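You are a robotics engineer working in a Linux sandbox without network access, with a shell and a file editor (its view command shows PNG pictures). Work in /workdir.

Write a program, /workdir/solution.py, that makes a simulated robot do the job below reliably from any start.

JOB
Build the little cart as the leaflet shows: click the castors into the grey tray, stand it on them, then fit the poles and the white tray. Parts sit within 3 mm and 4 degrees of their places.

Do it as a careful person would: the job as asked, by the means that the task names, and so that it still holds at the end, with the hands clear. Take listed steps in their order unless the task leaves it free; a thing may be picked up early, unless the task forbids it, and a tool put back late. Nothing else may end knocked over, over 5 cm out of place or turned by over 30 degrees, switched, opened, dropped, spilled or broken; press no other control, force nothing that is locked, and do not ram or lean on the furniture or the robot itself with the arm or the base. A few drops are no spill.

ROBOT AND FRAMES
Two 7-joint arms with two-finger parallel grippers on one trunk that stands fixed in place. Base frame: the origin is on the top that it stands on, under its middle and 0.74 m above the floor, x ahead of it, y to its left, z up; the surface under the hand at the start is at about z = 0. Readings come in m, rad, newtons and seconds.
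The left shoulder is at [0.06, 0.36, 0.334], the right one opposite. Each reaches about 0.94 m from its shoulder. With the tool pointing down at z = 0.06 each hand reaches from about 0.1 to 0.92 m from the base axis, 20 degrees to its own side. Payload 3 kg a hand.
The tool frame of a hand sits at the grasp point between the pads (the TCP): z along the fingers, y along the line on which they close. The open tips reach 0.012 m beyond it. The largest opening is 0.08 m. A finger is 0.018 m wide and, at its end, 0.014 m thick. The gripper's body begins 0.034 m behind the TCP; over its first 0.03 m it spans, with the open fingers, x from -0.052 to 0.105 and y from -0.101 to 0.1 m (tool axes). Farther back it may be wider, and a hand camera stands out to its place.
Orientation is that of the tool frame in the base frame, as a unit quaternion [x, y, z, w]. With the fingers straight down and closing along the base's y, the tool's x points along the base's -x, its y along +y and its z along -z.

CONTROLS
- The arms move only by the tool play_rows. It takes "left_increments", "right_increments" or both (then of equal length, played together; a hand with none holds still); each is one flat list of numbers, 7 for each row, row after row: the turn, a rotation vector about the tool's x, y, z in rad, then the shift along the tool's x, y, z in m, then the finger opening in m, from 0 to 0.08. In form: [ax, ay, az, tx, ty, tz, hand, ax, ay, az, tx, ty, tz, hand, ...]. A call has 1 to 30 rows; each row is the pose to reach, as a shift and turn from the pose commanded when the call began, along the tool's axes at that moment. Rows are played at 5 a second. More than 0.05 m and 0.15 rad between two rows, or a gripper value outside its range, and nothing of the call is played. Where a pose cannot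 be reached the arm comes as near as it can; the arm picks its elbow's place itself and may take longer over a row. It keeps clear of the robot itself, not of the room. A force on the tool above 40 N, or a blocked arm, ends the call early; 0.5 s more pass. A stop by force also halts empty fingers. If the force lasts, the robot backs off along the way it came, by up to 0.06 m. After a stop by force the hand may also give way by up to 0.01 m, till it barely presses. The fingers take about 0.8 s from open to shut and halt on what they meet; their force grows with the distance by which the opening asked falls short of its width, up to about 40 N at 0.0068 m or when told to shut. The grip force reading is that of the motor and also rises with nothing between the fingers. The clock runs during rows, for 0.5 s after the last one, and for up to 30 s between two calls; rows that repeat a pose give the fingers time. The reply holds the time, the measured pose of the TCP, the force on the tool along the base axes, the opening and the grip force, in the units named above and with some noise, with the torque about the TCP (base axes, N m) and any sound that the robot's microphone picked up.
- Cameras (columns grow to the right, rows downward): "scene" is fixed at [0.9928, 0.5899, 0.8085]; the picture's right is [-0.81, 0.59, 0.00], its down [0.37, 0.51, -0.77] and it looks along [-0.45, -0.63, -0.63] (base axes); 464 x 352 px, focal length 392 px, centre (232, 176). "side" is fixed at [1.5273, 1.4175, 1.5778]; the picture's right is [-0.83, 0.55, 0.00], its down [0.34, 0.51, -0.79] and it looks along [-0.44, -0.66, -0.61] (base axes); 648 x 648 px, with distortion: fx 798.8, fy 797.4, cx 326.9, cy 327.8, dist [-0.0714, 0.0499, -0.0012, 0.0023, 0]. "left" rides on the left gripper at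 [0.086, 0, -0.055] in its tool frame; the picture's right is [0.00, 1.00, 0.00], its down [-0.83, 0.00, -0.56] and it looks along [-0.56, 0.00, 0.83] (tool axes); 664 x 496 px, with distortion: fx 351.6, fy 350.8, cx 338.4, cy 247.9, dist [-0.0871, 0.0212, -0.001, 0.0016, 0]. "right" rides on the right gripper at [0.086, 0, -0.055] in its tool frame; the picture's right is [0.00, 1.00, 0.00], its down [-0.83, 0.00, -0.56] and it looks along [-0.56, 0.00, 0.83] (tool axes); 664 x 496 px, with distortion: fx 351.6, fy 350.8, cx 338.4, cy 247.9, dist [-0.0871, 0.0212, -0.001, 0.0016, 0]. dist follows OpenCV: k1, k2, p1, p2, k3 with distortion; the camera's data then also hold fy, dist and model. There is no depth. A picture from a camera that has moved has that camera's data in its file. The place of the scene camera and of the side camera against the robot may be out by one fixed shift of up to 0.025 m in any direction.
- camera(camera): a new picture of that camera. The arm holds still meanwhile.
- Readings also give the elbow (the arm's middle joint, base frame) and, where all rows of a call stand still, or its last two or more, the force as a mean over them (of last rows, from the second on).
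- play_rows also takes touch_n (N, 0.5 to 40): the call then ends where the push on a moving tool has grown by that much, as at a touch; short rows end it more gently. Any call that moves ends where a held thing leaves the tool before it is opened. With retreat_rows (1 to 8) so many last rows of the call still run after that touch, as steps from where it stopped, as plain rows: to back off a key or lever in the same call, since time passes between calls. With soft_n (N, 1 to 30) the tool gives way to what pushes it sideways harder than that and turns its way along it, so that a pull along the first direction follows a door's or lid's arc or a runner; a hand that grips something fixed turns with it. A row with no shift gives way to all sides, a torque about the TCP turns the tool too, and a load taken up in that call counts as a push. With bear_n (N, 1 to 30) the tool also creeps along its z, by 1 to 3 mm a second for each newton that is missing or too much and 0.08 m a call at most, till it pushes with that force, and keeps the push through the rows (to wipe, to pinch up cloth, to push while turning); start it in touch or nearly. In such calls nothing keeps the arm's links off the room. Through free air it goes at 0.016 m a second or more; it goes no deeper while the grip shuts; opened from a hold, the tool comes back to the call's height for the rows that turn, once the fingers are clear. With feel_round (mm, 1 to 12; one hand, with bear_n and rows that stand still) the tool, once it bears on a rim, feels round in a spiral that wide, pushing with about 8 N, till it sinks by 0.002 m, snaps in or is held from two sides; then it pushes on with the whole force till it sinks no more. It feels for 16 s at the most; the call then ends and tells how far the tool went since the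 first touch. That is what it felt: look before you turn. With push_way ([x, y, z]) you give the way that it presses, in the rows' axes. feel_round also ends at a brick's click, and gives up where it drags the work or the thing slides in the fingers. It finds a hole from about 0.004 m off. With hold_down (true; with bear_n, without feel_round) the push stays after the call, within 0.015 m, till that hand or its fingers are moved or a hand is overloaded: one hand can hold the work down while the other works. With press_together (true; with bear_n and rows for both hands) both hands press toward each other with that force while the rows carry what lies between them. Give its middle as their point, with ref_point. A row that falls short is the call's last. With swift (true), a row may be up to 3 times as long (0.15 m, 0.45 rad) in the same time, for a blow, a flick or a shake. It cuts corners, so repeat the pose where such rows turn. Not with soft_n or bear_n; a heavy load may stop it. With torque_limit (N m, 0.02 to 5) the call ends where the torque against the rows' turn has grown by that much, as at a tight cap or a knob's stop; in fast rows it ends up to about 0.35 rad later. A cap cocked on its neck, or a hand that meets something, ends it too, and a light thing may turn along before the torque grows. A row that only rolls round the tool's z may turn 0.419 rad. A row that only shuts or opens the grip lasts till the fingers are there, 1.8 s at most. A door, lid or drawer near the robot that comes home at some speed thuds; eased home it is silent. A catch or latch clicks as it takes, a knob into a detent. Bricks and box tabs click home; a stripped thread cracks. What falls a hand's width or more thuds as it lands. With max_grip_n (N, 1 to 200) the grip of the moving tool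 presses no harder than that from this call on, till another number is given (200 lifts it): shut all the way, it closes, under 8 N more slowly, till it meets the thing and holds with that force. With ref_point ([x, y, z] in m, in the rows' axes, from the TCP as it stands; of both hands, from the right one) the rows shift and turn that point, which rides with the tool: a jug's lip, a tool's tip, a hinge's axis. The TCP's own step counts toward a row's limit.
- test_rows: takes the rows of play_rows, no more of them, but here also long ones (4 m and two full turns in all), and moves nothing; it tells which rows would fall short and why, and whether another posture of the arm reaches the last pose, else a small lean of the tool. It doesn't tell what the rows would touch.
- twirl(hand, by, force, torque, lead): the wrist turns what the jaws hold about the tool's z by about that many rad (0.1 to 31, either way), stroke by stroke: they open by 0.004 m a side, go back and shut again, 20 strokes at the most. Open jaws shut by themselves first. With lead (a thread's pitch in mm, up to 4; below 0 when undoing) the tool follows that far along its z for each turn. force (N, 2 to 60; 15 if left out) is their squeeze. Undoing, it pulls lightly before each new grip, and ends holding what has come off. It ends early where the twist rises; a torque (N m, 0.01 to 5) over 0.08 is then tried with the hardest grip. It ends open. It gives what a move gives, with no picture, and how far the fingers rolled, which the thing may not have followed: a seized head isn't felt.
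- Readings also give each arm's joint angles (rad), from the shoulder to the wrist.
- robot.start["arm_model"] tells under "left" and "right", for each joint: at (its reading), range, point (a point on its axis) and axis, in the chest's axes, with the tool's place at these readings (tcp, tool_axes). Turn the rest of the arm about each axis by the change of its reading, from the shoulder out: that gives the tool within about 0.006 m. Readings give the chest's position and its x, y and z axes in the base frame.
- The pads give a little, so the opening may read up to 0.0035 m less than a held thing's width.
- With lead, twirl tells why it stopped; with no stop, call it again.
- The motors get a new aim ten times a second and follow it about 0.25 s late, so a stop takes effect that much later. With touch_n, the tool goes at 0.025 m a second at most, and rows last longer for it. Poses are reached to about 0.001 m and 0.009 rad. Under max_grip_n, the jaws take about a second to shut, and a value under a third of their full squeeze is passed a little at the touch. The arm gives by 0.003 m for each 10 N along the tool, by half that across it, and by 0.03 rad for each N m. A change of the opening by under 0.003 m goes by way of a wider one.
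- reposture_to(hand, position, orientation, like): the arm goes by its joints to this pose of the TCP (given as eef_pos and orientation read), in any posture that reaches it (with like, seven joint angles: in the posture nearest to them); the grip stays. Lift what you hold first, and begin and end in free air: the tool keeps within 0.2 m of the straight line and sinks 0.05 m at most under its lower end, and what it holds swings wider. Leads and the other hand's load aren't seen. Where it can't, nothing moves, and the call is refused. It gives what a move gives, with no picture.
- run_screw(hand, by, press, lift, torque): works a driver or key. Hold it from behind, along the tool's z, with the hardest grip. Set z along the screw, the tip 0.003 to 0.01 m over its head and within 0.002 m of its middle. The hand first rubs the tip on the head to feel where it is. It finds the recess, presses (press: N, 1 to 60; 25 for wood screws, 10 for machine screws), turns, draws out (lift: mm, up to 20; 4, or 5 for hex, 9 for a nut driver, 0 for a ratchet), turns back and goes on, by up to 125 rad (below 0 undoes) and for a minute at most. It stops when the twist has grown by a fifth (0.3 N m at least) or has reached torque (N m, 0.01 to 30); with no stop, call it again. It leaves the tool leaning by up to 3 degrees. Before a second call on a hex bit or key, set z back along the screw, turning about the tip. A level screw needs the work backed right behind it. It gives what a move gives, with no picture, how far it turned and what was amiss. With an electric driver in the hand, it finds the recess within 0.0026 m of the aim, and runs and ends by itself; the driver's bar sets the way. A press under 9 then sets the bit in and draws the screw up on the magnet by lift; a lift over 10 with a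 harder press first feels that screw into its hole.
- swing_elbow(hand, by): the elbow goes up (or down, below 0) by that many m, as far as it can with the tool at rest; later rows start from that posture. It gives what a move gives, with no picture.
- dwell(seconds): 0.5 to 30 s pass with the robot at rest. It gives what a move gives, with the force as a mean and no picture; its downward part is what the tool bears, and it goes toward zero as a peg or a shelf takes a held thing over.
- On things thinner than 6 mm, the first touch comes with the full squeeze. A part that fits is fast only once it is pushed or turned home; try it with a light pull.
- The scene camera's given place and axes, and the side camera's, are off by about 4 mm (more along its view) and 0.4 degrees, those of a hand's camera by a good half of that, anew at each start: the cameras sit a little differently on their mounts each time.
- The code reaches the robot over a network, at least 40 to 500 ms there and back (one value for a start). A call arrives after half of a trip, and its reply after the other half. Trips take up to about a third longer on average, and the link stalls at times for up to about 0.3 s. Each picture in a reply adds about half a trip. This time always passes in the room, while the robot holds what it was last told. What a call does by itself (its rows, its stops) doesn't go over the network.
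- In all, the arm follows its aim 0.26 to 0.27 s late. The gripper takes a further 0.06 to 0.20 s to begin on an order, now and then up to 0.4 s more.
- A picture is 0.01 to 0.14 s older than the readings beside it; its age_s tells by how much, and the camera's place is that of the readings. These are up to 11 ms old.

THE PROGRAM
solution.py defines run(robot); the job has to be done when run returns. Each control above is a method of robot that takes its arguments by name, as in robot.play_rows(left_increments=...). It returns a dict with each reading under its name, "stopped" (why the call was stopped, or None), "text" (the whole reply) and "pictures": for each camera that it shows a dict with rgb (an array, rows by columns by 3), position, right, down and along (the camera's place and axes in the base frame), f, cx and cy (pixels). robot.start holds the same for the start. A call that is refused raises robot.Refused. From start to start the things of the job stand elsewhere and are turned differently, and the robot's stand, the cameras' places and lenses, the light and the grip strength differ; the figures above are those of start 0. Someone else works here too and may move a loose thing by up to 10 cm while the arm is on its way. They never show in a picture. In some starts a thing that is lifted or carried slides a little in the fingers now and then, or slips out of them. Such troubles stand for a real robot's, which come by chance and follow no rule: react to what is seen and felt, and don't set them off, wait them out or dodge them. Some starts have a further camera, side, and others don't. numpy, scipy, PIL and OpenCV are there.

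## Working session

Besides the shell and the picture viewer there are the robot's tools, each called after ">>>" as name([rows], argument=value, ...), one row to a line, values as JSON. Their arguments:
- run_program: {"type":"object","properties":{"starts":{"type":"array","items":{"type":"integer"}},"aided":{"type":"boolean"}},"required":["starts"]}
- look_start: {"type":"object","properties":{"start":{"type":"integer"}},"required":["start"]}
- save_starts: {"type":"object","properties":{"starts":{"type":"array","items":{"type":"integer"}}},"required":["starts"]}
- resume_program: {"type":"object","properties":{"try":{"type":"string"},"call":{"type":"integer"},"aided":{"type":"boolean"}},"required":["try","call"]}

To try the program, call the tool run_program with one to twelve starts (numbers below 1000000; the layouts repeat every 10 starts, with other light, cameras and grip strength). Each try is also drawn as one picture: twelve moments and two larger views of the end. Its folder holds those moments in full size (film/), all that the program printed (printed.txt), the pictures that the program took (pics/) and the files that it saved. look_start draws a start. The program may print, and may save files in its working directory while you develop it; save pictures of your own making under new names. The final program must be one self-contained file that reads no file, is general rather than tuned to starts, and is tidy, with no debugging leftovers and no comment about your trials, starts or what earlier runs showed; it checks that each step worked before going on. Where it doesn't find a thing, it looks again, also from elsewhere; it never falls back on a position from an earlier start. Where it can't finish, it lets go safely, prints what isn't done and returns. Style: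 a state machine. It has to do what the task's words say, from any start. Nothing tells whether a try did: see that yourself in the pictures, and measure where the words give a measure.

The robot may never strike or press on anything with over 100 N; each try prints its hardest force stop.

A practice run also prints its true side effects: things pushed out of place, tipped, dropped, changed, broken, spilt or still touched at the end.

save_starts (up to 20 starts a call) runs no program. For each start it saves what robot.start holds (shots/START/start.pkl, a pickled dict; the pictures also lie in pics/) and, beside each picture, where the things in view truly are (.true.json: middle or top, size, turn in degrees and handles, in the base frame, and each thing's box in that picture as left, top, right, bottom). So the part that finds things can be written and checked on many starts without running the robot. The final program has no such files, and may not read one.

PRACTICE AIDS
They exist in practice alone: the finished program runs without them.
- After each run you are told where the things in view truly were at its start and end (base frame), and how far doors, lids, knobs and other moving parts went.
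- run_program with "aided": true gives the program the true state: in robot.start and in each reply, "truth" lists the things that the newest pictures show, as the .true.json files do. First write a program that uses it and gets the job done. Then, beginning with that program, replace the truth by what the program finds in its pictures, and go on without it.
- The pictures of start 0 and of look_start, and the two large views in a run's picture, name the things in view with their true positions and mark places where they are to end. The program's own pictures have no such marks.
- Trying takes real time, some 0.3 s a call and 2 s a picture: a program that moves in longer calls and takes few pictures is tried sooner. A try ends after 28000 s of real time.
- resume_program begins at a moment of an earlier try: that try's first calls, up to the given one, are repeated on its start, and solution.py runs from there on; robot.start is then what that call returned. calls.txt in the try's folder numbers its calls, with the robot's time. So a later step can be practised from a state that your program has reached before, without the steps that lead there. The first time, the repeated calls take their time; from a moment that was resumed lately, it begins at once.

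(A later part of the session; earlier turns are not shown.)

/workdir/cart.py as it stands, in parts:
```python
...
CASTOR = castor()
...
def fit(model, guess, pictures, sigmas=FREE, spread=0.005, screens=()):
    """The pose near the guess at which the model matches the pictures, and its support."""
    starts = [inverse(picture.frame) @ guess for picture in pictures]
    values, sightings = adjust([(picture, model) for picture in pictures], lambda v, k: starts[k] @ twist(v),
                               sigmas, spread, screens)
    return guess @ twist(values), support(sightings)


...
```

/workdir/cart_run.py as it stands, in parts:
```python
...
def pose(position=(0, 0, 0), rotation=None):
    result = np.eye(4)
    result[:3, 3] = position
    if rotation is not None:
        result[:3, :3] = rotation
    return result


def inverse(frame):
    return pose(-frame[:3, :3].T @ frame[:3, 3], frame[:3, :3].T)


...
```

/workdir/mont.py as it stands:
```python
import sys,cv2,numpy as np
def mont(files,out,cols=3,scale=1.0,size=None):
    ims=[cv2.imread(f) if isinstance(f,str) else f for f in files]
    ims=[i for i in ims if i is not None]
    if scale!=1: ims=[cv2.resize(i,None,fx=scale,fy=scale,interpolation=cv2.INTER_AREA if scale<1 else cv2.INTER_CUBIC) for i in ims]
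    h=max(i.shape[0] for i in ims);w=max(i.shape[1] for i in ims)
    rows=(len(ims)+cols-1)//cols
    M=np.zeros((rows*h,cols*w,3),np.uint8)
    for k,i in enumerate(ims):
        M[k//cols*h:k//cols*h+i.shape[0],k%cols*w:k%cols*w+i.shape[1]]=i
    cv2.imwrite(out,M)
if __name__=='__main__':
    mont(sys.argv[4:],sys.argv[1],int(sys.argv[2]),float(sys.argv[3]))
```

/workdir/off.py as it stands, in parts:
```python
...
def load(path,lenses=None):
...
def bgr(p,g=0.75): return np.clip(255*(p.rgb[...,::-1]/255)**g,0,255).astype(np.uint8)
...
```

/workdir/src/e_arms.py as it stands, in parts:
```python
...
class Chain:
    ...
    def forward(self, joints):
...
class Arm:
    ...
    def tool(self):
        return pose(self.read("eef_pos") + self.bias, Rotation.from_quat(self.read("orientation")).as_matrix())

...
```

```bash
cd /workdir; cat src/g_planning.py; cat build.sh go.sh devrun.py devrig.py off.py
```

```text
# ---------------------------------------------------------------------------- planning

# A grasp is the tool's pose in the frame of a part.  A seat is a pose of the part on a
# carrier (None for the table or the air), how deep it goes in, and the force that tells it is home.
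Grasp = namedtuple("Grasp", "frame opening width cost")
Seat = namedtuple("Seat", "carrier local depth force cost", defaults=(0.0, 3.0, 0.0))
Plan = namedtuple("Plan", "grasp seat cost")

HOVER = 0.025
LIFT = 0.045
LEAST_ROOM = 0.0015


def seat_frame(seat):
    return seat.local if seat.carrier is None else seat.carrier.frame @ seat.local


def spun(frame, step):
    """The pose turned about the vertical through its origin, all the way round."""
    return [pose(frame[:3, 3], turn(Z, yaw) @ frame[:3, :3]) for yaw in range(0, 360, step)]


def alike(a, b):
    distance, angle = gap_between(a, b)
    return distance < 0.02 and angle < 8


def castor_grasps():
    """By the faces of the wheel from all round, or else by its tread."""
    grasps = []
    for angle, side in itertools.product(range(-170, 181, 5), (0, 180)):
        by_faces = pose(rotation=turn(Y, angle) @ turn(Z, side)) @ pose(-0.003 * Z)
        grasps += [Grasp(by_faces, 0.056, WHEEL_WIDTH, 0.0), Grasp(by_faces, 0.044, WHEEL_WIDTH, 0.5)]
        if abs(angle) <= 90:
            by_tread = pose(rotation=turn(X, angle) @ turn(Z, side + 90)) @ pose(-0.007 * Z)
            grasps.append(Grasp(by_tread, 0.068, 0.0445, 2.0))
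    return grasps


def pole_grasps():
    """Near one end: from beyond the end, or aslant as for a pole that lies."""
    grasps = []
    for end, spin in itertools.product((0, 180), range(0, 360, 30)):
        near_end = pose(rotation=turn(Y, end) @ turn(Z, spin)) @ pose((POLE_LENGTH / 2 - 0.015) * Z)
        grasps.append(Grasp(near_end @ pose(rotation=DOWN), 0.036, 2 * POLE_RADIUS, 0.0))
        for angle, side in itertools.product((60, 75, 90), (0, 180)):
            aslant = near_end @ pose(-0.005 * Z, turn(Y, angle) @ DOWN @ turn(Z, side)) @ pose(-0.0075 * Z)
            grasps.append(Grasp(aslant, 0.03, 2 * POLE_RADIUS, 1.0))
    return grasps


def rib_grasps():
    """A tray that lies belly up, by one of its ribs."""
    return [Grasp(pose([along, side * RIB_Y, -GREY_HEIGHT - 0.0015], turn(Z, yaw)), 0.03, 0.004, 30 * abs(along))
            for along, side, yaw in itertools.product((0, -0.008, 0.008), (-1, 1), (0, 180))]


def wall_grasps(rim):
    """A tray by the middle of a long wall, from its open side."""
    return [Grasp(pose([0, side * WALL_Y, rim - 0.006], turn(Z, yaw) @ DOWN), 0.036, 0.0035, 0.0)
            for side, yaw in itertools.product((-1, 1), (0, 180))]


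class Planner:
    """Chooses a grasp and a seat for a part so that the hand has room at both and gets there."""

    MOST_ROUTES = 25

    def __init__(self, scene, arm, part):
        self.scene, self.arm, self.part = scene, arm, part
        self.own = [solid.moved(inverse(part.frame)) for solid in scene.whole(part)]
        self.around = scene.obstacles(part, *scene.on(part))
        self.hands = {}

    def cramp(self, grasp, frame):
        """A cost that grows as the open hand gets less room, with the part at this pose."""
        if grasp.opening not in self.hands:
            self.hands[grasp.opening] = hand_points(grasp.opening)
        room = clearance(self.around, apply(frame @ grasp.frame, self.hands[grasp.opening]), 0.014)
        return np.inf if room < LEAST_ROOM else ((0.014 - room) / 0.008) ** 2

    def fits_round(self, grasp):
        return clearance(self.own, apply(grasp.frame, self.hands[grasp.opening]), 0.01) > 0.0005

    def reaches(self, grasp, start, seat):
        """Whether the arm gets to the part, unless it holds it already, and from there to the seat."""
        arm, here, there = self.arm, self.arm.aim, seat_frame(seat) @ grasp.frame
        joints = arm.joints
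        if start is not None:
            pick = start @ grasp.frame
            above = shifted(pick, LIFT * Z)
            route = arm.route(here, joints, above, self.hands[grasp.opening], self.around, [pick, above])
            if route is None:
                return False
            here, joints = above, route[1]
        load = hand_points(grasp.width, [solid.moved(inverse(grasp.frame)) for solid in self.own])
        return bool(arm.route(here, joints, shifted(there, (seat.depth + HOVER) * Z), load, self.around, [there]))

    def choose(self, start, grasps, seats, leads_on=lambda seat: True):
        """The cheapest plan for the part at the start pose (None if it is in the hand), or None."""
        choices, goals = [], [seat_frame(seat) for seat in seats]
        yaw_now = yaw_and_lean(self.arm.aim)[0]
        for grasp in grasps:
            pick = self.arm.aim if start is None else start @ grasp.frame
            cost = grasp.cost
            if start is not None:
                if tilt(pick) > 61:
                    continue
                cost += self.cramp(grasp, start) + (tilt(pick) / 45) ** 2
                if np.isinf(cost) or not self.fits_round(grasp):
                    continue
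            yaw = yaw_and_lean(pick)[0]
            for seat, goal in zip(seats, goals):
                put = goal @ grasp.frame
                if tilt(put) < 95:
                    turns = abs(wrapped(yaw - yaw_now)) + abs(wrapped(yaw_and_lean(put)[0] - yaw))
                    choices.append(Plan(grasp, seat, cost + seat.cost + (tilt(put) / 45) ** 2 + turns / 900))
        choices.sort(key=lambda plan: plan.cost)
        roomy = []
        for plan in choices[:1500]:
            cramp = self.cramp(plan.grasp, seat_frame(plan.seat))
            if np.isfinite(cramp):
                roomy.append(plan._replace(cost=plan.cost + cramp))
        refused = []
        for plan in sorted(roomy, key=lambda plan: plan.cost):
            ends = [frame @ plan.grasp.frame for frame in (start, seat_frame(plan.seat)) if frame is not None]
            if any(all(map(alike, ends, others)) for others in refused):
                continue
            if self.reaches(plan.grasp, start, plan.seat) and leads_on(plan.seat):
                return plan
            refused.append(ends)
            if len(refused) > self.MOST_ROUTES:
                break
        return None


cd /workdir && cat src/*.py > cart.py
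# go.sh [statefile]: freeze the sources and write a dev solution.py
cd /workdir; sh build.sh; python -c "import cart" && cp cart.py cart_run.py
if [ -n "$1" ]; then printf "import sys; sys.path.insert(0,'/workdir')\nimport devrun\ndef run(robot): devrun.resume(robot,'/workdir/runs/$1')\n" > solution.py
else printf "import sys; sys.path.insert(0,'/workdir')\nimport devrun\ndef run(robot): devrun.run(robot)\n" > solution.py; fi
"""dev entry: runs cart.Job under the Spy, tracing states and fits"""
import sys; sys.path.insert(0,'/workdir')
from devrig import *
import importlib.util, shutil, traceback
def load_cart():
    shutil.copy('/workdir/cart_run.py','cart_used.py')
    spec=importlib.util.spec_from_file_location('cart','cart_used.py'); m=importlib.util.module_from_spec(spec); sys.modules['cart']=m; spec.loader.exec_module(m); return m
STATES='survey calibrate_cameras fetch_castor fetch_grey_tray fetch_pole fetch_white_tray hand_over place inspect recover give_up'.split()
def instrument(cart,spy,job):
    t0=time.time(); cart.Job.MOST_SETBACKS=int(open('/workdir/setbacks').read())
    def wrap(name):
        f=getattr(cart.Job,name)
        def g(self):
            spy.tag=name; print(f'== {name} call {spy.calls} t {spy.rd["t"]:.0f} real {time.time()-t0:.0f} cpu {time.process_time():.0f}',flush=True)
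            rig=job.rig; r=rig.robot; rd=rig.reading; rig.robot=None; rig.reading={k:v for k,v in rd.items() if k!='pictures'}
            pickle.dump((name,job),open(f'state{spy.calls}.pkl','wb')); rig.robot=r; rig.reading=rd
            return f(self)
        g.__name__=name; setattr(cart.Job,name,g)
    for n in STATES:
        if hasattr(cart.Job,n): wrap(n)
    cf=cart.Scene.confirm; fit=cart.fit; last=[]
    def fit2(*a,**k):
        r=fit(*a,**k); last.append(round(r[1],2)); return r
    cart.fit=fit2
    def confirm(self,thing,pictures,*a,**k):
        last.clear(); b=thing.frame; r=cf(self,thing,pictures,*a,**k); d,ang=cart.gap_between(b,thing.frame)
        if spy.tag!='survey' or thing.kind not in('pole','castor'): print(f'    fit {thing.kind} pic{spy.n-1} {last} moved {d*1000:.1f} {ang:.1f} -> {desc(thing.frame)}')
        return r
    cart.Scene.confirm=confirm
def run(robot):
    cart=load_cart(); spy=Spy(robot,False); job=cart.Job(spy); instrument(cart,spy,job); job.run()
    print('END t',spy.rd['t'])
def resume(robot,path):
    cart=load_cart(); spy=Spy(robot,False); name,job=pickle.load(open(path,'rb')); job.rig.robot=spy; job.rig.call('dwell',seconds=0.5)
    sc=job.scene
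    for t in sc.things+[sc.grey,sc.white,sc.board]:
        for n in 'GREY_BELLY_UP GREY_UPRIGHT WHITE_UPRIGHT BOARD CASTOR POLE STRAY'.split():
            m=getattr(cart,n)
            if m.edges.shape==t.model.edges.shape and np.allclose(m.edges,t.model.edges): t.model=m
    instrument(cart,spy,job); job.run(getattr(job,name)); print('END t',spy.rd['t'])
"""dev wrapper: logs pictures, prints calls"""
import sys,os,pickle,time,atexit
sys.path.insert(0,'/workdir')
import numpy as np
np.set_printoptions(precision=4,suppress=True,linewidth=200)
class Spy:
    def __init__(s,robot,verbose=True,start=None):
        s._r=robot; s.Refused=robot.Refused; s.start=dict(robot.start); s.verbose=verbose; s.tag=''; s.n=0
        s.first=start
        s.rd=robot.start; s.f=open('log.pks','wb'); s.truth=robot.start.get('truth'); s.calls=0
    def camera(s,camera):
        r=s._r.camera(camera=camera); s.truth=r.get('truth'); s.calls+=1
        pickle.dump(dict(rd={k:v for k,v in s.rd.items() if k not in('pictures','arm_model')},pic=r['pictures'][camera],cam=camera,tag=s.tag,truth=r.get('truth'),call=s.calls),s.f); s.f.flush(); s.n+=1
        return r
    def __getattr__(s,name):
        def call(**kw):
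            r=getattr(s._r,name)(**kw); s.calls+=1
            if name=='test_rows': return r
            s.rd=r
            h=kw.get('hand') or ('left' if 'left_increments' in kw else 'right')
            extra=[l for l in r['text'].split('\n') if not l.startswith(('left','right','chest','t:'))]
            opts={k:v for k,v in kw.items() if 'increments' not in k}
            if s.verbose or r['stopped'] or extra:
                print(f'  [{s.calls}]',name[:5],h[0],r['t'],opts or '',(r['stopped'] or '')[:70],r[h+'_eef_pos'],'F',r[h+'_wrist_force'],r[h+'_torque'],'g',r[h+'_grip_width'],[e[:150] for e in extra if e!=r['stopped']] or '')
            return r
        return call
    def tell(s,name):
        r=s.camera('scene'); out=[t for t in r['truth'] if name in t['name']]
        for t in out: print('   T',t['name'],t['centre'],t['yaw'],t['tilt'],t['foot_top_z'])
        return out
def resumed(robot,path,verbose=True):
    import cart
    st=pickle.load(open(path,'rb')); spy=Spy(robot,verbose); spy.start=st['start']; rig=cart.Rig(spy)
    rig.call('dwell',seconds=0.5)
    for a,l in zip((rig.left,rig.right),st['lens']):
        a.lens=l; a.aim=a.tool; a.opening=0 if a.read('finger_force')>5 else min(0.08,a.width)
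    return spy,rig,st
def cam(pos,yaw,pitch):
    import cart
    T=cart.tool([0,0,0],yaw,pitch); return cart.shifted(T,np.array(pos)-T[:3,:3]@cart.CAMERA_AT)
def desc(T): return f"{np.round(T[:3,3]*1000,2)} yaw {np.degrees(np.arctan2(T[1,0],T[0,0])):.2f} z {np.round(T[:3,2],4)}"
import pickle,time,os
os.system('sh /workdir/build.sh')
from cart import *
import cart, dev
from mont import mont
def load(path,lenses=None):
    if os.path.exists(f'/workdir/runs/{path}/log.pks'):
        log=[]; f=open(f'/workdir/runs/{path}/log.pks','rb')
        try:
            while True: log.append(pickle.load(f))
        except (EOFError,pickle.UnpicklingError): pass
    else: log=pickle.load(open(f'/workdir/runs/{path}/log.pkl','rb'))
    lenses=lenses or {'left':Lens(),'right':Lens()}
    out=[]
    for l in log:
        h=l['cam']
        if h not in lenses: continue
        T=dev.pose_of(l['rd'],h); T[:3,3]=np.array(l['pic']['position'])-T[:3,:3]@CAMERA_AT
        p=Picture(l['pic'],lenses[h],T,[q.moved(T) for q in finger_solids(l['rd'][h+'_grip_width'])]); p.tag=l['tag']; p.call=l.get('call'); p.hand=h; p.truth=l['truth']; p.rd=l['rd']; p.data=l['pic']; out.append(p)
    return out,lenses
def truths(pics,name):
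    out=[]
    for p in pics:
        for t in p.truth or []:
            if name in t['name'] and t['centre'] not in [a['centre'] for a in out]: out.append(t)
    return out
def draw(p,items,scale=2,crop=None,gain=1.0,screens=()):
    """items: (model, frame)"""
    im=np.clip(255*(p.rgb[...,::-1]*gain/255)**0.8,0,255).astype(np.uint8)
    im=cv2.resize(im,None,fx=scale,fy=scale,interpolation=cv2.INTER_CUBIC); allp=[]
    for m,T in items:
        tc=inverse(p.frame)@T; s=Sighting(p,m,tc,0.0,screens); px=s.project(tc); ok=s.agreeing()>0.5
        for q,o in zip(px,ok):
            cv2.circle(im,tuple(int(round(v)) for v in (q+0.5)*scale-0.5),1,(0,255,0) if o else (0,0,255),-1)
        allp.append(px)
    if crop is not None:
        if np.isscalar(crop):
            a=np.vstack(allp); c=(a.min(0)+a.max(0))/2 if len(a) else p.size/2; crop=(c[0],c[1],crop)
        im=cv2.getRectSubPix(im,(int(2*crop[2]*scale),int(2*crop[2]*scale)),(float(int(crop[0]*scale)),float(int(crop[1]*scale))))
    return im
def desc(T): return f"{np.round(T[:3,3]*1000,2)} yaw {heading(T[:3,0]):.2f} z {np.round(T[:3,2],3)}"

def bgr(p,g=0.75): return np.clip(255*(p.rgb[...,::-1]/255)**g,0,255).astype(np.uint8)
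np.set_printoptions(precision=4,suppress=True,linewidth=200)
```

```bash
cd /workdir; cat src/h_job.py
```

```text
# --------------------------------------------------------------------------------- job

TAB_UP = turn(Y, 86)
CART_PLACE = np.array([0.49, -0.07])
HANDOVER_PLACES = [(0.48, 0.04, 0.27), (0.48, 0.04, 0.31), (0.52, 0.0, 0.31), (0.45, 0.08, 0.33)]
ON_END = turn(X, -90) @ turn(Z, 90)


class Job:
    """The state machine.  Each state does one step and returns the next state."""

    MOST_SETBACKS = 25

    def __init__(self, robot):
        self.rig, self.scene = Rig(robot), Scene()
        self.left, self.right = self.rig.left, self.rig.right
        self.calibrated = False
        self.part = self.grasp = None

    def run(self, state=None):
        state, setbacks = state or self.survey, 0
        while state:
            try:
                state = state()
            except Trouble as trouble:
                setbacks += 1
                print(f"{state.__name__}: {trouble}")
                state = self.recover if setbacks <= self.MOST_SETBACKS else self.give_up

    # ---- moving and looking

    def rest(self, arm):
        """Take an arm to its own side of the table."""
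        target = tool([0.45, 0.47 * arm.sign - 0.04, 0.38], -45 * arm.sign)
        if gap_between(arm.aim, target)[0] > 0.02:
            arm.travel(target, self.scene.obstacles())
            arm.raise_elbow()

    def use(self, arm):
        self.rest(arm.other)
        return arm

    def arms_for(self, point):
        """Both arms, the handier one first."""
        return (self.left, self.right) if point[1] > 0.1 else (self.right, self.left)

    def look_from(self, arm, position, yaw, pitch):
        """A picture from this place of the camera, in a list that is empty if there is no way there."""
        return [arm.look()] if arm.try_travel(camera_pose(position, yaw, pitch), self.scene.obstacles()) else []

    def look_at(self, arm, thing, distance, yaw, earlier=()):
        """A picture of a thing from above, from another direction than the earlier ones."""
        screens = self.scene.screens(thing, *self.scene.on(thing))
        probes = thing.centre + 0.02 * np.array([Z, Z + X, Z - X, Z + Y, Z - Y])
        for farther, turned, pitch in itertools.product((0, 0.06, 0.13, 0.2), (0, 60, -60, 120, -120, 180), (22, 0, 45)):
            looks = tool((0, 0, 0), yaw + turned, pitch)[:3, :3] @ turn(Y, 8) @ CAMERA_LOOKS
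            eye = thing.centre - (distance + farther) * looks
            if hidden(screens, eye, probes).any() or any(angle_between(looks, thing.centre - p.eye) < 20 for p in earlier):
                continue
            for picture in self.look_from(arm, eye, yaw + turned, pitch):
                return picture
        raise Trouble(f"the {arm.side} camera gets no view of the {thing.kind}")

    # ---- taking stock

    def survey(self):
        pictures = []
        for arm, places in ((self.left, (0.05, 0.32)), (self.right, (-0.53, -0.25))):
            if self.part in (self.scene.grey, self.scene.white) and self.part.holder is arm:
                continue
            if arm is self.right or self.scene.things:
                self.use(arm)
            own = [picture for y in places for picture in self.look_from(arm, (0.52, y, 0.48), 0, 32)]
            if arm.lens.table is None and own:
                arm.lens.learn_colours(own)
            pictures += own
        if not pictures:
            raise Trouble("neither camera gets over the table")
        self.scene.update(pictures)
        return self.decide if self.calibrated else self.calibrate_cameras

    def calibrate_cameras(self):
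        grey = self.scene.grey
        for arm in (self.right, self.left):
            self.use(arm)
            pictures = []
            for offset, yaw, pitch in (((0, 0, 0.34), 0, 25), ((-0.11, 0, 0.28), 0, 0), ((0, 0.07, 0.35), 90, 15),
                                       ((0.1, 0, 0.28), 160, 0), ((0, 0, 0.34), 160, 25)):
                position = grey.centre + np.array(offset) * (1, arm.sign, 1)
                pictures += self.look_from(arm, position, -arm.sign * yaw, pitch)
            if len(pictures) < 3:
                raise Trouble(f"the {arm.side} camera gets too few views of the grey tray")
            before = arm.lens.correction
            frame, share = calibrate(arm.lens, pictures, grey.model, grey.frame)
            print("calibrated", share)
            if share < 0.75:
                arm.lens.correction = before
                raise Trouble("the views of the grey tray disagree")
            grey.put(frame, None)
        self.calibrated = True
        return self.survey

    def decide(self):
        """Go on with the part in hand, or with the first step of the leaflet that is not done."""
        scene, grey = self.scene, self.scene.grey
        if self.part is grey and not scene.upright:
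            return self.hand_over
        if self.part:
            return self.place
        if len(scene.on(grey, "castor")) < 4:
            return self.fetch_castor
        if not scene.upright:
            return self.fetch_grey_tray
        if len(scene.on(grey, "pole")) < 4:
            return self.fetch_pole
        return self.inspect if scene.white.carrier is grey else self.fetch_white_tray

    # ---- where a part may go

    def free_seats(self, carrier, frames):
        taken = [thing.local[:3, 3] for thing in self.scene.on(carrier)]
        return [frame for frame in frames if all(np.linalg.norm(frame[:3, 3] - other) > 0.03 for other in taken)]

    def seats_for(self, part):
        """The seats of a part in the cart, and then those from which it can be taken anew."""
        scene, grey, board = self.scene, self.scene.grey, self.scene.board
        if part.kind == "castor":
            yield [Seat(grey, frame, 0.012, 10.0) for frame in self.free_seats(grey, CART_CASTOR_SEATS)]
            yield [Seat(board, frame @ pose(SHOULDER, turn(Z, yaw)) @ pose(-SHOULDER), 0.011, 5.0)
                   for frame in self.free_seats(board, BOARD_CASTOR_SEATS) for yaw in range(0, 360, 30)]
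            yield self.table_seats(part, 0.05, [frame for frame in spun(pose(0.0225 * Z, TAB_UP), 30)])
        elif part.kind == "pole":
            yield [Seat(grey, turned @ pose(rotation=turn(X, end)), SOCKET_DEPTH, 6.0)
                   for frame in self.free_seats(grey, CART_POLE_SEATS) for turned in spun(frame, 30) for end in (0, 180)]
        elif part is scene.white:
            yield [Seat(grey, frame, WHITE_SOCKET_DEPTH, 5.0) for frame in spun(pose(TOP_ABOVE_CART * Z), 180)]
        elif scene.upright:
            yield self.table_seats(part, 0.11, spun(pose(CART_HEIGHT * Z, turn(Z, 90)), 180), CART_PLACE)
        else:
            yield [Seat(None, pose(place, ON_END) @ twin, cost=rank)
                   for rank, place in enumerate(HANDOVER_PLACES) for twin in (pose(), HALF_TURN)]

    def table_seats(self, part, radius, stances, near=None):
        """Seats on the table where the part has room all round."""
        left_out = [part] + self.scene.on(part)
        near = part.centre if near is None else near
        skin = apply(inverse(part.frame), skin_of(self.scene.whole(part), 0.014))
        around = [solid for solid in self.scene.obstacles(*left_out) if solid is not TABLE]
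        seats = []
        for spot, stance in itertools.product(self.scene.clear_spots(radius, near, left_out)[:25], stances):
            frame = shifted(stance, [*spot, 0])
            room = clearance(around, apply(frame, skin), 0.04)
            if room > 0.012:
                seats.append(Seat(None, frame, cost=5 * np.linalg.norm(spot - near[:2]) + 30 * (0.04 - room)))
        return seats

    def plan_for(self, arm, part, grasps, start):
        """The best plan that ends in the cart or brings the part nearer to that, or None."""
        planner = Planner(self.scene, arm, part)
        tiers = []
        for seats in self.seats_for(part):
            def leads_on(seat):
                return not tiers or any(planner.choose(seat_frame(seat), self.grasps_for(part), tier) for tier in tiers)

            plan = planner.choose(start, grasps, seats, leads_on)
            if plan:
                return plan
            tiers.append(seats)
        return None

    def grasps_for(self, part):
        if part is self.scene.grey:
            return rib_grasps()
        return {"castor": castor_grasps, "pole": pole_grasps, "white tray": lambda: wall_grasps(0.0)}[part.kind]()

    # ---- fetching

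    def fetch_castor(self):
        """Loose castors go first, while the choice of holes is widest."""
        scene = self.scene
        for stray in scene.on(None, "stray"):
            self.identify(stray)
        return self.fetch(scene.on(None, "castor") + scene.on(scene.board, "castor"), "castor")

    def identify(self, stray):
        arm = self.use(self.arms_for(stray.centre)[0])
        pictures = [self.look_at(arm, stray, 0.22, yaw_and_lean(arm.aim)[0])]
        pictures.append(self.look_at(arm, stray, 0.22, yaw_and_lean(arm.aim)[0], pictures))
        frame, share = locate_castor(stray.centre, pictures, self.scene.screens(stray))
        print("stray", stray.centre, frame[:3, 3], frame[:3, 2], share)
        if share > SURE:
            stray.kind, stray.model = "castor", CASTOR
            stray.put(frame, None)
        else:
            stray.kind = "unknown"

    def fetch_grey_tray(self):
        grey = self.scene.grey
        arm = self.use(self.right)
        if not self.scene.confirm(grey, [self.look_at(arm, grey, 0.33, yaw_and_lean(arm.aim)[0])]):
            raise Trouble("the grey tray is not where it was")
        return self.fetch([grey], grey.kind, [self.right])

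    def fetch_pole(self):
        return self.fetch(self.scene.on(None, "pole") + self.scene.on(self.scene.board, "pole"), "pole")

    def fetch_white_tray(self):
        return self.fetch([self.scene.white], "white tray")

    def fetch(self, parts, name, arms=None):
        if not parts:
            raise Trouble(f"no further {name} is found")
        for rank, part in itertools.product(range(len(arms or "lr")), parts):
            arm = self.use((arms or self.arms_for(part.centre))[rank])
            plan = self.plan_for(arm, part, self.grasps_for(part), part.frame)
            if plan:
                print("plan", arm.side, part.kind, part.centre, "tilts", tilt(part.frame @ plan.grasp.frame), tilt(seat_frame(plan.seat) @ plan.grasp.frame), seat_frame(plan.seat)[:3, 3], plan.cost)
                self.take(arm, part, plan.grasp)
                return self.decide
        raise Trouble(f"there is no way to take a {name}")

    def take(self, arm, part, grasp):
        """Come down on a part, making sure on the way that it is still there, and lift it."""
        scene = self.scene
        arm.opening = grasp.opening
        sigmas = FLAT if part in (scene.grey, scene.white) else NEAR
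        for height in (0.14, LIFT):
            if arm.try_travel(shifted(part.frame @ grasp.frame, height * Z), scene.obstacles()):
                picture = arm.look()
                if picture.inside(picture.project(part.centre), 30) and not scene.confirm(part, [picture], sigmas):
                    raise Trouble(f"the {part.kind} is not where it was")
        target = part.frame @ grasp.frame
        arm.travel(shifted(target, LIFT * Z), scene.obstacles())
        if arm.feel(target, 4) and gap_between(arm.tool, target)[0] > 0.004:
            raise Trouble(f"the fingers met something above the {part.kind}")
        self.close_on(arm, part, grasp)
        arm.shift(LIFT * Z, 0.008)
        self.check_grip()

    def close_on(self, arm, part, grasp):
        frame, width = part.frame, arm.grip(0.0)
        if not max(grasp.width - 0.004, 0.001) < width < grasp.width + 0.004:
            arm.grip(grasp.opening)
            raise Trouble(f"the fingers did not close on the {part.kind}")
        part.put(frame, arm)
        part.local[1, 3] = inverse(grasp.frame)[1, 3]
        self.part, self.grasp = part, grasp._replace(width=width)
        self.note_hold()

    def note_hold(self):
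        arm = self.part.holder
        arm.load = [solid.moved(inverse(arm.tool)) for solid in self.scene.whole(self.part)]
        self.grasp = self.grasp._replace(frame=inverse(self.part.local))

    def check_grip(self):
        if self.part.holder.width < max(self.grasp.width - 0.006, 0.001):
            raise Trouble(f"the {self.part.kind} has slipped out of the fingers")

    def check_hold(self, pictures):
        """See how the part lies in the fingers now."""
        self.check_grip()
        before = self.part.local
        if not self.scene.confirm(self.part, [picture.of_the_load() for picture in pictures], IN_HAND):
            raise Trouble(f"the {self.part.kind} does not lie in the fingers as it did")
        print("  hold changed", gap_between(before, self.part.local))
        self.note_hold()

    # ---- placing

    def choose_seat(self):
        plan = self.plan_for(self.part.holder, self.part, [self.grasp], None)
        if plan is None:
            raise Trouble(f"there is no way to put the {self.part.kind} anywhere")
        return plan.seat

    def hand_over(self):
        """Hold the grey tray on end, and take it from its open side with the left hand."""
        scene, grey, giver, taker = self.scene, self.scene.grey, self.right, self.left
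        self.use(giver).travel(shifted(seat_frame(self.choose_seat()) @ self.grasp.frame, HOVER * Z), scene.obstacles())
        grasp = max(wall_grasps(GREY_RIM), key=lambda g: (grey.frame @ g.frame)[0, 3] - 0.01 * (grey.frame @ g.frame)[2, 0])
        taker.opening = grasp.opening
        taker.travel(grey.frame @ grasp.frame @ pose([0, 0, -0.2]) @ pose(inverse(grasp.frame)[:3, 3] * Y), scene.obstacles())
        grey.model = GREY_UPRIGHT
        try:
            for back in (0.05, 0.0):
                self.check_hold([taker.look()])
                target = grey.frame @ grasp.frame @ pose(-back * Z)
                if back:
                    taker.move(target, 0.02)
                elif taker.feel(target, 4) and gap_between(taker.tool, target)[0] > 0.004:
                    raise Trouble("the left fingers met something before the wall of the grey tray")
            self.close_on(taker, grey, grasp)
        except Trouble:
            grey.model = GREY_BELLY_UP
            raise
        giver.load = []
        giver.grip(0.04)
        giver.move(giver.aim @ pose(-0.1 * Z), 0.02)
        self.rest(giver)
        return self.decide

    def place(self):
        """Bring the part in hand over its seat, look, and lower it until it is home."""
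        scene, part, arm = self.scene, self.part, self.part.holder
        self.use(arm)
        seat = self.choose_seat()
        base, pictures = seat.carrier, []
        if base and part is not scene.white:
            pictures.append(self.look_at(arm, base, 0.3, yaw_and_lean(seat_frame(seat) @ self.grasp.frame)[0]))
            self.check_hold(pictures)
            if not scene.confirm(base, pictures):
                raise Trouble(f"the {base.kind} is not where it was")
        for _ in range(4):
            arm.travel(shifted(seat_frame(seat) @ self.grasp.frame, (seat.depth + HOVER) * Z), scene.obstacles())
            self.check_grip()
            if part is scene.white:
                self.watch_from_the_side()
            elif base:
                pictures.append(arm.look())
                self.check_hold(pictures[-1:])
                scene.confirm(base, pictures)
            if self.lower(seat):
                self.let_go(seat)
                return self.decide
            arm.shift((seat.depth + HOVER) * Z, 0.01)
            pictures = [self.look_at(arm, base, 0.3, yaw_and_lean(arm.aim)[0])] if base and part is not scene.white else []
        raise Trouble(f"the {part.kind} does not go home")

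    def watch_from_the_side(self):
        """See the white tray and the cart under it with the free hand's camera."""
        scene, arm = self.scene, self.part.holder.other
        pictures = []
        for away, height, pitch in ((0.38, 0.36, -35), (0.30, 0.52, -10)):
            pictures += self.look_from(arm, [*(scene.grey.centre + arm.sign * away * Y)[:2], height], -90 * arm.sign, pitch)
        if not pictures or not scene.confirm(scene.grey, pictures):
            raise Trouble("the cart is not where it was")
        self.check_hold(pictures + [arm.other.look()])
        for pole in scene.on(scene.grey, "pole"):
            before = pole.frame
            print("  pole", scene.confirm(pole, pictures, IN_A_HOLE, (0.003,)), apply(pole.frame, 0.09 * Z * np.sign(pole.frame[2, 2])) - apply(before, 0.09 * Z * np.sign(before[2, 2])), pole.local[:3, 3])

    def lower(self, seat):
        """Lower the part into its seat; tells whether it is home."""
        arm = self.part.holder
        goal = seat_frame(seat) @ self.grasp.frame
        arm.move(shifted(goal, (seat.depth + HOVER) * Z), 0.01)
        arm.feel(shifted(goal, (seat.depth + 0.005) * Z), 3)
        print("  miss", np.round((arm.tool - goal)[:3, 3] * 1000, 1))
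        arm.heard_click = False
        arm.feel(shifted(goal, -(0.003 if seat.depth else 0.01) * Z), seat.force, 0.002)
        high = arm.tool[2, 3] - goal[2, 3]
        print("  high", round(high * 1000, 1), arm.heard_click, arm.read("wrist_force"))
        self.check_grip()
        if self.part.kind == "castor" and seat.carrier is self.scene.grey and arm.heard_click:
            return True
        return high < (0.003 if seat.depth else 0.008)

    def let_go(self, seat):
        part, arm = self.part, self.part.holder
        part.put(seat_frame(seat), seat.carrier)
        self.part, arm.load = None, []
        arm.grip(self.grasp.opening)
        arm.shift(0.06 * Z, 0.02)
        if tilt(arm.aim) > 20:
            arm.raise_elbow()

    # ---- ending

    def inspect(self):
        self.rest(self.left)
        self.rest(self.right)
        return None

    def recover(self):
        if self.part and self.part.holder.width < max(self.grasp.width - 0.006, 0.001):
            part, arm = self.part, self.part.holder
            self.part, arm.load, arm.opening = None, [], 0.08
            part.put(part.frame, None)
            self.scene.things.remove(part)
        self.scene.unknown = [UNKNOWN]
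        return self.survey

    def give_up(self):
        print("gave up")
        return None


def run(robot):
    Job(robot).run()
```

```bash
cd /workdir; ls runs; ls runs/019*; ls runs/019*/film; cut -c1-230 runs/019*/printed.txt | head -150
```

```text
002_start0
003_start0
004_start2
005_start2
006_start2
007_start2
008_start0
008_start1
008_start2
008_start3
008_start4
008_start5
008_start6
008_start7
008_start8
008_start9
009_start2
010_start2
011_start2
012_start2
013_start2
014_start2
015_start2
016_start2
017_start2
018_start0
019_start0
__pycache__
calls.txt
cart_used.py
film
film.png
log.pks
pics
printed.txt
solution.py
state0.pkl
state10.pkl
state106.pkl
state122.pkl
state131.pkl
state140.pkl
state146.pkl
state152.pkl
state32.pkl
state42.pkl
state54.pkl
state55.pkl
state67.pkl
state79.pkl
state81.pkl
state93.pkl
state94.pkl
00_0s.png
01_38s.png
02_60s.png
03_81s.png
04_106s.png
05_149s.png
06_173s.png
07_226s.png
08_273s.png
09_337s.png
10_422s.png
11_485s.png
== survey call 0 t 0 real 0 cpu 1
    fit board pic3 [0.74] moved 0.1 0.0 -> [ 507.88 -401.66    0.22] yaw -0.10 z [ 0.     -0.0003  1.    ]
    fit white tray pic3 [0.72] moved 0.3 0.0 -> [486.61 261.8   41.41] yaw -65.46 z [-0.0001  0.0003  1.    ]
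    fit grey tray pic3 [0.68, 0.68] moved 0.2 0.0 -> [457.54 -71.8    0.35] yaw 83.93 z [ 0.0001  0.0001 -1.    ]
== calibrate_cameras call 10 t 17 real 35 cpu 17
calibrated 0.8952623605728149
calibrated 0.876309335231781
== survey call 32 t 83 real 98 cpu 20
    fit board pic17 [0.83] moved 0.5 0.0 -> [ 509.26 -402.97    0.34] yaw 0.09 z [ 0.0001 -0.0001  1.    ]
    fit white tray pic17 [0.85] moved 0.2 0.0 -> [487.18 260.94  41.41] yaw -65.45 z [ 0.0001 -0.0001  1.    ]
    fit grey tray pic17 [0.8] moved 0.0 0.0 -> [458.1  -72.52   0.08] yaw 83.77 z [ 0.      0.0005 -1.    ]
== fetch_castor call 42 t 106 real 138 cpu 33
stray [ 0.5605 -0.5258  0.0205] [ 0.5579 -0.526   0.021 ] [ 0.8808 -0.4682  0.0707] 0.8010668754577637
plan right castor [ 0.6148 -0.3629  0.0523] tilts 0.5784606493333097 0.02648615163008181 [ 0.3562 -0.1862  0.0685] 0.29084703394734734
    fit castor pic20 [0.78] moved 2.1 0.9 -> [ 613.77 -363.06   54.1 ] yaw -0.26 z [ 0.0115 -0.0038 -0.9999]
    fit castor pic21 [0.82] moved 1.0 0.2 -> [ 614.55 -363.21   53.43] yaw -0.24 z [ 0.0083 -0.0043 -1.    ]
== place call 54 t 154 real 190 cpu 43
  [55] play_ r 156.7  stopped in row 10 (right hand): the held thing left the tool; the comm [0.5558, -0.2297, 0.2186] F [-0.8, -0.8, 0.5] [0.01, 0.03, 0.0] g 0.0 ['heard: thud']
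place: the right arm stopped: stopped in row 10 (right hand): the held thing left the tool; the commanded pose is now the measured one
== recover call 55 t 157 real 194 cpu 43
== survey call 55 t 157 real 194 cpu 43
    fit board pic25 [0.82] moved 0.2 0.0 -> [ 509.34 -402.95    0.35] yaw -0.01 z [ 0.0002 -0.0001  1.    ]
    fit white tray pic25 [0.84] moved 0.2 0.0 -> [487.19 261.16  41.3 ] yaw -65.39 z [ 0.0001 -0.0001  1.    ]
    fit grey tray pic25 [0.82] moved 0.1 0.0 -> [458.11 -72.41   0.14] yaw 83.77 z [ 0.0001  0.0002 -1.    ]
== fetch_castor call 67 t 180 real 228 cpu 56
stray [ 0.5608 -0.5259  0.0205] [ 0.5579 -0.5259  0.0212] [ 0.8808 -0.4686  0.0677] 0.7617899775505066
plan right castor [ 0.6142 -0.4431  0.0527] tilts 0.15691562442717985 0.012358875338034515 [ 0.3562 -0.186   0.0686] 0.007872440882531901
    fit castor pic28 [0.8] moved 1.7 0.9 -> [ 613.8  -443.13   54.29] yaw -0.02 z [ 0.011  -0.0009 -0.9999]
    fit castor pic29 [0.85] moved 1.0 0.8 -> [ 614.41 -443.02   53.54] yaw 0.07 z [-0.0026  0.0033 -1.    ]
== place call 79 t 226 real 271 cpu 65
    fit castor pic30 [0.32, 0.37] moved 0.0 0.0 -> [493.02 -75.91 213.62] yaw -6.00 z [-0.3742  0.0385 -0.9266]
place: the castor does not lie in the fingers as it did
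== recover call 81 t 230 real 277 cpu 66
== survey call 81 t 230 real 277 cpu 66
    fit board pic34 [0.81] moved 0.2 0.0 -> [ 509.06 -403.28    0.33] yaw -0.24 z [ 0.0002 -0.0001  1.    ]
    fit white tray pic34 [0.84] moved 0.2 0.0 -> [487.28 260.85  41.37] yaw -65.46 z [0.0001 0.     1.    ]
    fit grey tray pic34 [0.81] moved 0.2 0.0 -> [458.05 -72.36   0.31] yaw 83.69 z [-0.0001  0.0001 -1.    ]
== place call 93 t 255 real 327 cpu 79
  [94] play_ r 272.6  stopped in row 16 (right hand): the held thing left the tool; the comm [0.4944, -0.0767, 0.3026] F [0.5, 0.0, 0.5] [-0.01, 0.01, -0.01] g 0.0002 ['heard: thud, thud']
place: the right arm stopped: stopped in row 16 (right hand): the held thing left the tool; the commanded pose is now the measured one
== recover call 94 t 273 real 343 cpu 80
== survey call 94 t 273 real 343 cpu 80
    fit board pic38 [0.85] moved 0.2 0.0 -> [ 509.39 -402.91    0.41] yaw -0.12 z [ 0.0001 -0.0001  1.    ]
    fit white tray pic38 [0.84] moved 0.2 0.0 -> [487.29 260.95  41.32] yaw -65.43 z [-0.  0.  1.]
    fit grey tray pic38 [0.83] moved 0.1 0.0 -> [458.2  -72.46   0.24] yaw 83.77 z [ 0.      0.0002 -1.    ]
== fetch_castor call 106 t 297 real 380 cpu 94
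stray [ 0.3158 -0.0737  0.0205] [ 0.32   -0.0708  0.0233] [-0.5472 -0.461  -0.6986] 0.792934238910675
stray [ 0.5603 -0.5259  0.0205] [ 0.5576 -0.5261  0.0215] [ 0.8829 -0.4643  0.0698] 0.7736746668815613
plan right castor [ 0.32   -0.0708  0.0233] tilts 25.68635250009859 19.999491407211465 [ 0.3563 -0.1861  0.0687] 2.5511928189645467
    fit castor pic43 [0.88] moved 0.6 0.8 -> [320.37 -70.55  22.84] yaw -140.38 z [-0.5422 -0.4541 -0.707 ]
    fit castor pic44 [0.76] moved 0.6 0.4 -> [320.37 -70.02  23.12] yaw -140.34 z [-0.5472 -0.4554 -0.7022]
== place call 122 t 363 real 450 cpu 107
    fit castor pic45 [0.69, 0.69] moved 0.7 0.3 -> [420.93 -68.02 214.33] yaw -5.77 z [ 0.6677 -0.0748 -0.7407]
  hold changed (0.0006645916539592063, 0.3443645201994345)
    fit grey tray pic45 [0.96] moved 0.4 0.1 -> [457.83 -72.7    0.18] yaw 83.68 z [ 0.0001  0.0002 -1.    ]
    fit castor pic46 [0.72] moved 0.2 0.3 -> [ 356.33 -184.96  107.45] yaw -6.20 z [ 0.002   0.0022 -1.    ]
  hold changed (0.0001951714321053792, 0.28998704415417137)
    fit grey tray pic46 [0.81] moved 0.1 0.0 -> [457.85 -72.65   0.13] yaw 83.68 z [ 0.0001  0.0001 -1.    ]
  miss [ 0.9 -0.6 16. ]
  [129] play_ r 382.3 {'touch_n': 10.0} stopped in row 10 (right hand): the force on the tool changed by as mu [0.3583, -0.1856, 0.0729] F [0.0, -0.9, 0.3] [0.09, -0.03, 0.0] g 0.0356 ['heard: snap']
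  high 2.2 True [ 0.  -0.9  0.3]
== fetch_castor call 131 t 385 real 489 cpu 109
plan right castor [ 0.5576 -0.5261  0.0215] tilts 1.196650012868026 1.0000000063845529 [ 0.54   -0.57    0.0225] 2.529837122083487
    fit castor pic47 [0.87] moved 0.4 0.6 -> [ 557.9  -525.91   21.38] yaw -29.56 z [ 0.8825 -0.4659  0.0644]
    fit castor pic48 [0.78] moved 0.7 0.6 -> [ 558.28 -526.17   21.94] yaw -29.16 z [ 0.8814 -0.4692  0.0551]
== place call 140 t 440 real 661 cpu 217
  miss [-0.1  1.   5. ]
  [144] play_ r 460.8 {'touch_n': 3.0} stopped in row 5 (right hand): the force on the tool changed by as muc [0.5396, -0.5673, 0.0249] F [-0.4, 0.4, 1.2] [-0.02, 0.02, 0.02] g 0.0358 
  high -0.5 False [-0.4  0.4  1.2]
== fetch_castor call 146 t 464 real 706 cpu 229
plan right castor [ 0.54   -0.57    0.0225] tilts 14.000000000625642 79.99672079263001 [ 0.6245 -0.3531  0.0519] 4.491043042114754
    fit castor pic49 [0.83] moved 1.7 0.3 -> [ 539.77 -568.75   21.33] yaw -62.43 z [ 0.4954 -0.8659  0.0686]
    fit castor pic50 [0.81] moved 1.4 0.5 -> [ 539.95 -568.57   22.68] yaw -62.48 z [ 0.4934 -0.8677  0.0605]
  [152] play_ r 485.1 {'touch_n': 4} stopped in row 5 (right hand): the arm was blocked (forearm on somethi [0.5447, -0.5692, 0.0638] F [0.0, -0.4, -0.7] [0.02, -0.04, -0.03] g 0.0564 ['the right forearm leant on something, up to 
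fetch_castor: the right arm stopped: stopped in row 5 (right hand): the arm was blocked (forearm on something outside); the commanded pose is now the measured one
== give_up call 152 t 485 real 738 cpu 237
gave up
END t 485.1
```

```bash
cd /workdir; cat > t6.py <<'E'
from off import *
P,L=load('019_start0')
ims=[bgr(P[i]) for i in (29,30,45,31)]
cv2.imwrite('v/a.png',np.vstack([np.hstack(ims[:2]),np.hstack(ims[2:])]))
for i in (30,31,32,33,34,45): print(i,P[i].hand,P[i].rd['right_grip_width'],P[i].rd['right_finger_force'],P[i].rd['t'])
E
python t6.py; tail -3 runs/019*/printed.txt | cut -c1-600; sed -n 50,57p runs/019*/calls.txt | cut -c1-250; sed -n 76,96p runs/019*/calls.txt | cut -c1-250
```

```text
30 right 0.0352 40.1 230.2
31 left 0.0352 40.1 240.9
32 left 0.0352 40.3 244.3
33 right 0.0352 39.7 251.7
34 right 0.0352 40.1 255.3
45 right 0.0356 40.1 369.7
== give_up call 152 t 485 real 738 cpu 237
gave up
END t 485.1
50 144.3 s camera
51 146.6 s play_rows
52 149.2 s play_rows
53 151.6 s play_rows
54 153.6 s play_rows
55 156.7 s play_rows
56 160.8 s play_rows
57 161.9 s swing_elbow
76 219.0 s play_rows
77 221.7 s play_rows
78 223.5 s play_rows
79 225.5 s play_rows
80 230.2 s play_rows
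81 230.5 s camera
82 236.1 s play_rows
83 237.2 s swing_elbow
84 240.9 s play_rows
85 241.2 s camera
86 244.3 s play_rows
87 244.6 s camera
88 247.7 s play_rows
89 248.9 s swing_elbow
90 251.7 s play_rows
91 252.0 s camera
92 255.3 s play_rows
93 255.6 s camera
94 272.6 s play_rows
95 276.9 s play_rows
96 278.5 s swing_elbow
```

View /workdir/v/a.png

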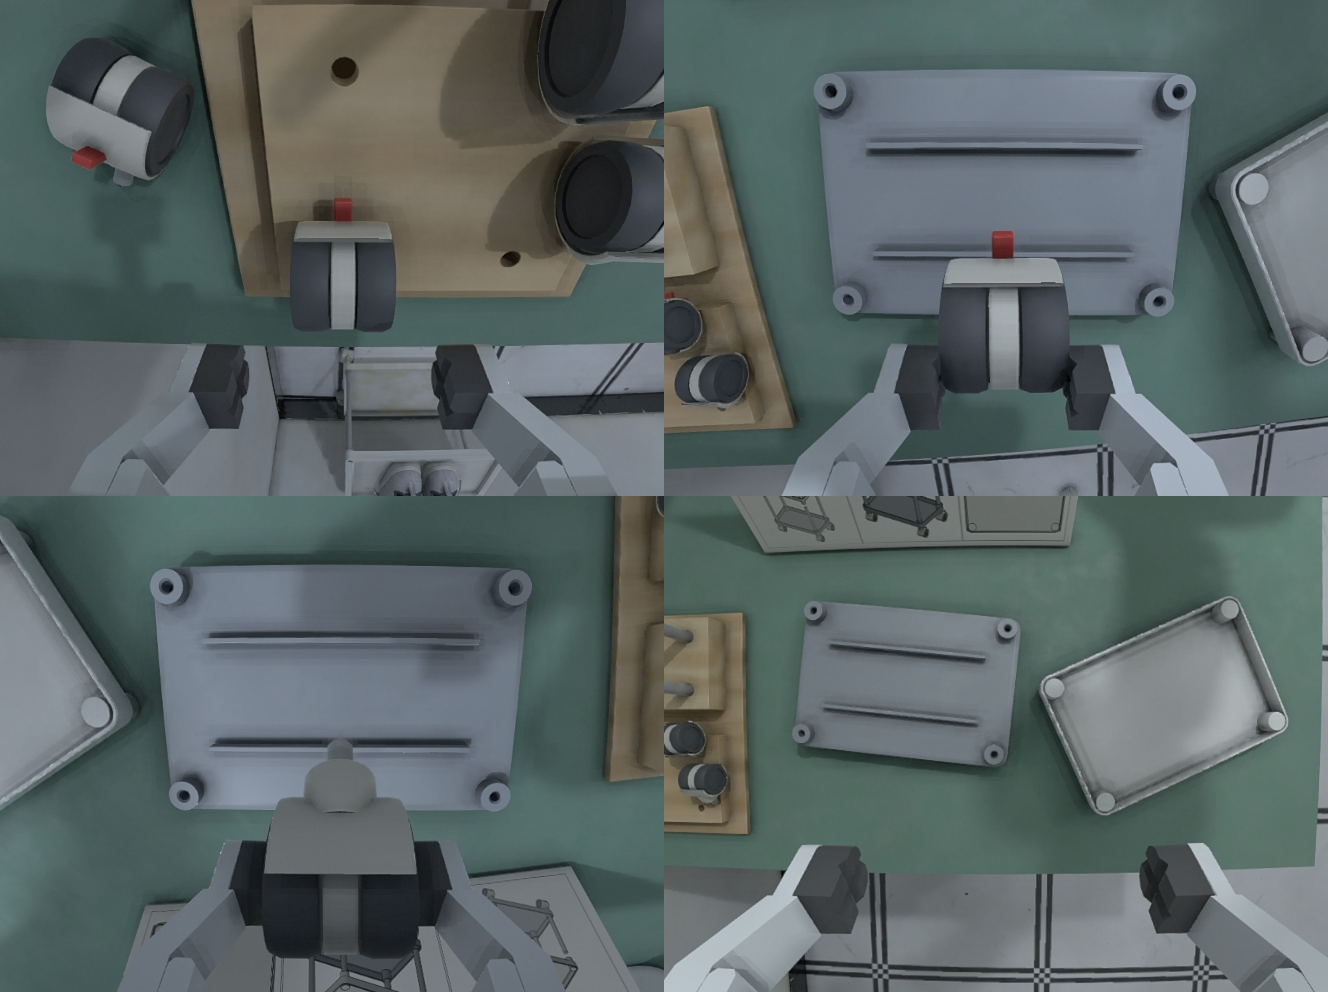

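View /workdir/runs/019_start0/film/11_485s.png

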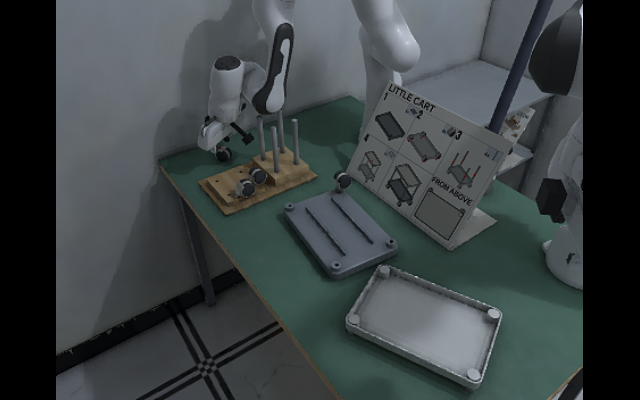

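```bash
cd /workdir; cat > t6.py <<'E'
from off import *
import sys
sys.modules['cart']=cart
name,job=pickle.load(open('runs/019_start0/state146.pkl','rb'))
L={'left':job.left.lens,'right':job.right.lens}
P,L=load('019_start0',L)
p=P[30]
n2,j2=pickle.load(open('runs/019_start0/state79.pkl','rb'))
loc=j2.part.local
res=[]
t=time.time()
for dx in np.arange(-0.016,0.017,0.008):
  for dz in np.arange(-0.008,0.025,0.008):
    f,s=fit(CASTOR,p.tool@pose([dx,0,dz])@loc,[p],(0.005,0.001,0.005,0.03,0.15,0.03),0.004)
    res.append((s,dx,dz,inverse(p.tool)@f))
print(time.time()-t)
res.sort(key=lambda r:-r[0])
print('before',loc)
for r in res[:5]: print(round(r[0],2),r[1],r[2],r[3][:3,3]*1000,r[3][:3,2])
print('gravity in tool',p.tool[:3,:3].T@-Z)
# forearm
ch=job.right.chain
q=np.array(P[50].rd['right_joint angles']); T,pts,dirs=ch.forward(q)
print(q,T[:3,3]); print(pts); print(dirs)
for t in job.scene.things:
    if t.kind=='pole': 
        top=t.centre+0.09*Z; d=top-pts[4]; print(top, 'along5',d@dirs[4],'along6',d@dirs[5],'third',d@np.cross(dirs[4],dirs[5]))
print(inverse(T)[:3,:3]@pts[6]+inverse(T)[:3,3])
E
python t6.py
```

```text
4.322617053985596
before [[-1.      0.0007  0.0006  0.0006]
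 [-0.0007 -1.     -0.0007  0.    ]
 [ 0.0006 -0.0007  1.      0.0038]
 [ 0.      0.      0.      1.    ]]
0.84 0.0 0.016 [-0.1246 -0.1061 22.8909] [-0.0357 -0.0108  0.9993]
0.82 0.0 0.024 [-0.2317 -0.0979 22.9791] [-0.0372 -0.011   0.9992]
0.8 -0.008 0.024 [-0.664  -0.0477 23.4683] [-0.0379 -0.0098  0.9992]
0.73 0.008 0.008 [ 0.5108 -0.0826 22.0671] [-0.0391 -0.01    0.9992]
0.62 0.008 0.016 [ 1.2437 -0.1908 21.9924] [-0.1791 -0.0109  0.9838]
gravity in tool [-0.3755 -0.0001  0.9268]
[-0.246  0.4   -0.187  2.403 -0.476  0.169  1.1  ] [ 0.5392 -0.5684  0.0691]
[[ 0.0598 -0.3601  0.3339]
 [ 0.0598 -0.3601  0.3339]
 [ 0.1792 -0.3901  0.625 ]
 [ 0.2479 -0.4232  0.5934]
 [ 0.4276 -0.5296  0.2608]
 [ 0.4276 -0.5296  0.2608]
 [ 0.5274 -0.5469  0.1663]]
[[ 0.      0.      1.    ]
 [ 0.2437  0.9699  0.    ]
 [ 0.3777 -0.0949  0.921 ]
 [ 0.4055  0.9112 -0.0724]
 [ 0.2812 -0.1997 -0.9386]
 [-0.0382  0.975  -0.2189]
 [ 0.1159 -0.2132 -0.9701]]
[ 0.4643 -0.3632  0.1894] along5 0.04412014499922078 along6 0.17645696782685724 third 0.032321556820442805
[ 0.4643 -0.4429  0.1894] along5 0.06005082843658685 along6 0.09879648580698183 third 0.024633516639860385
[ 0.3942 -0.3631  0.1894] along5 0.024387379757004047 along6 0.17925401797065552 third -0.0348487418961788
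[ 0.3946 -0.4424  0.1894] along5 0.040342756968927335 along6 0.10196757405536158 third -0.04214275030888506
[ 0.0002 -0.0001 -0.1002]
```

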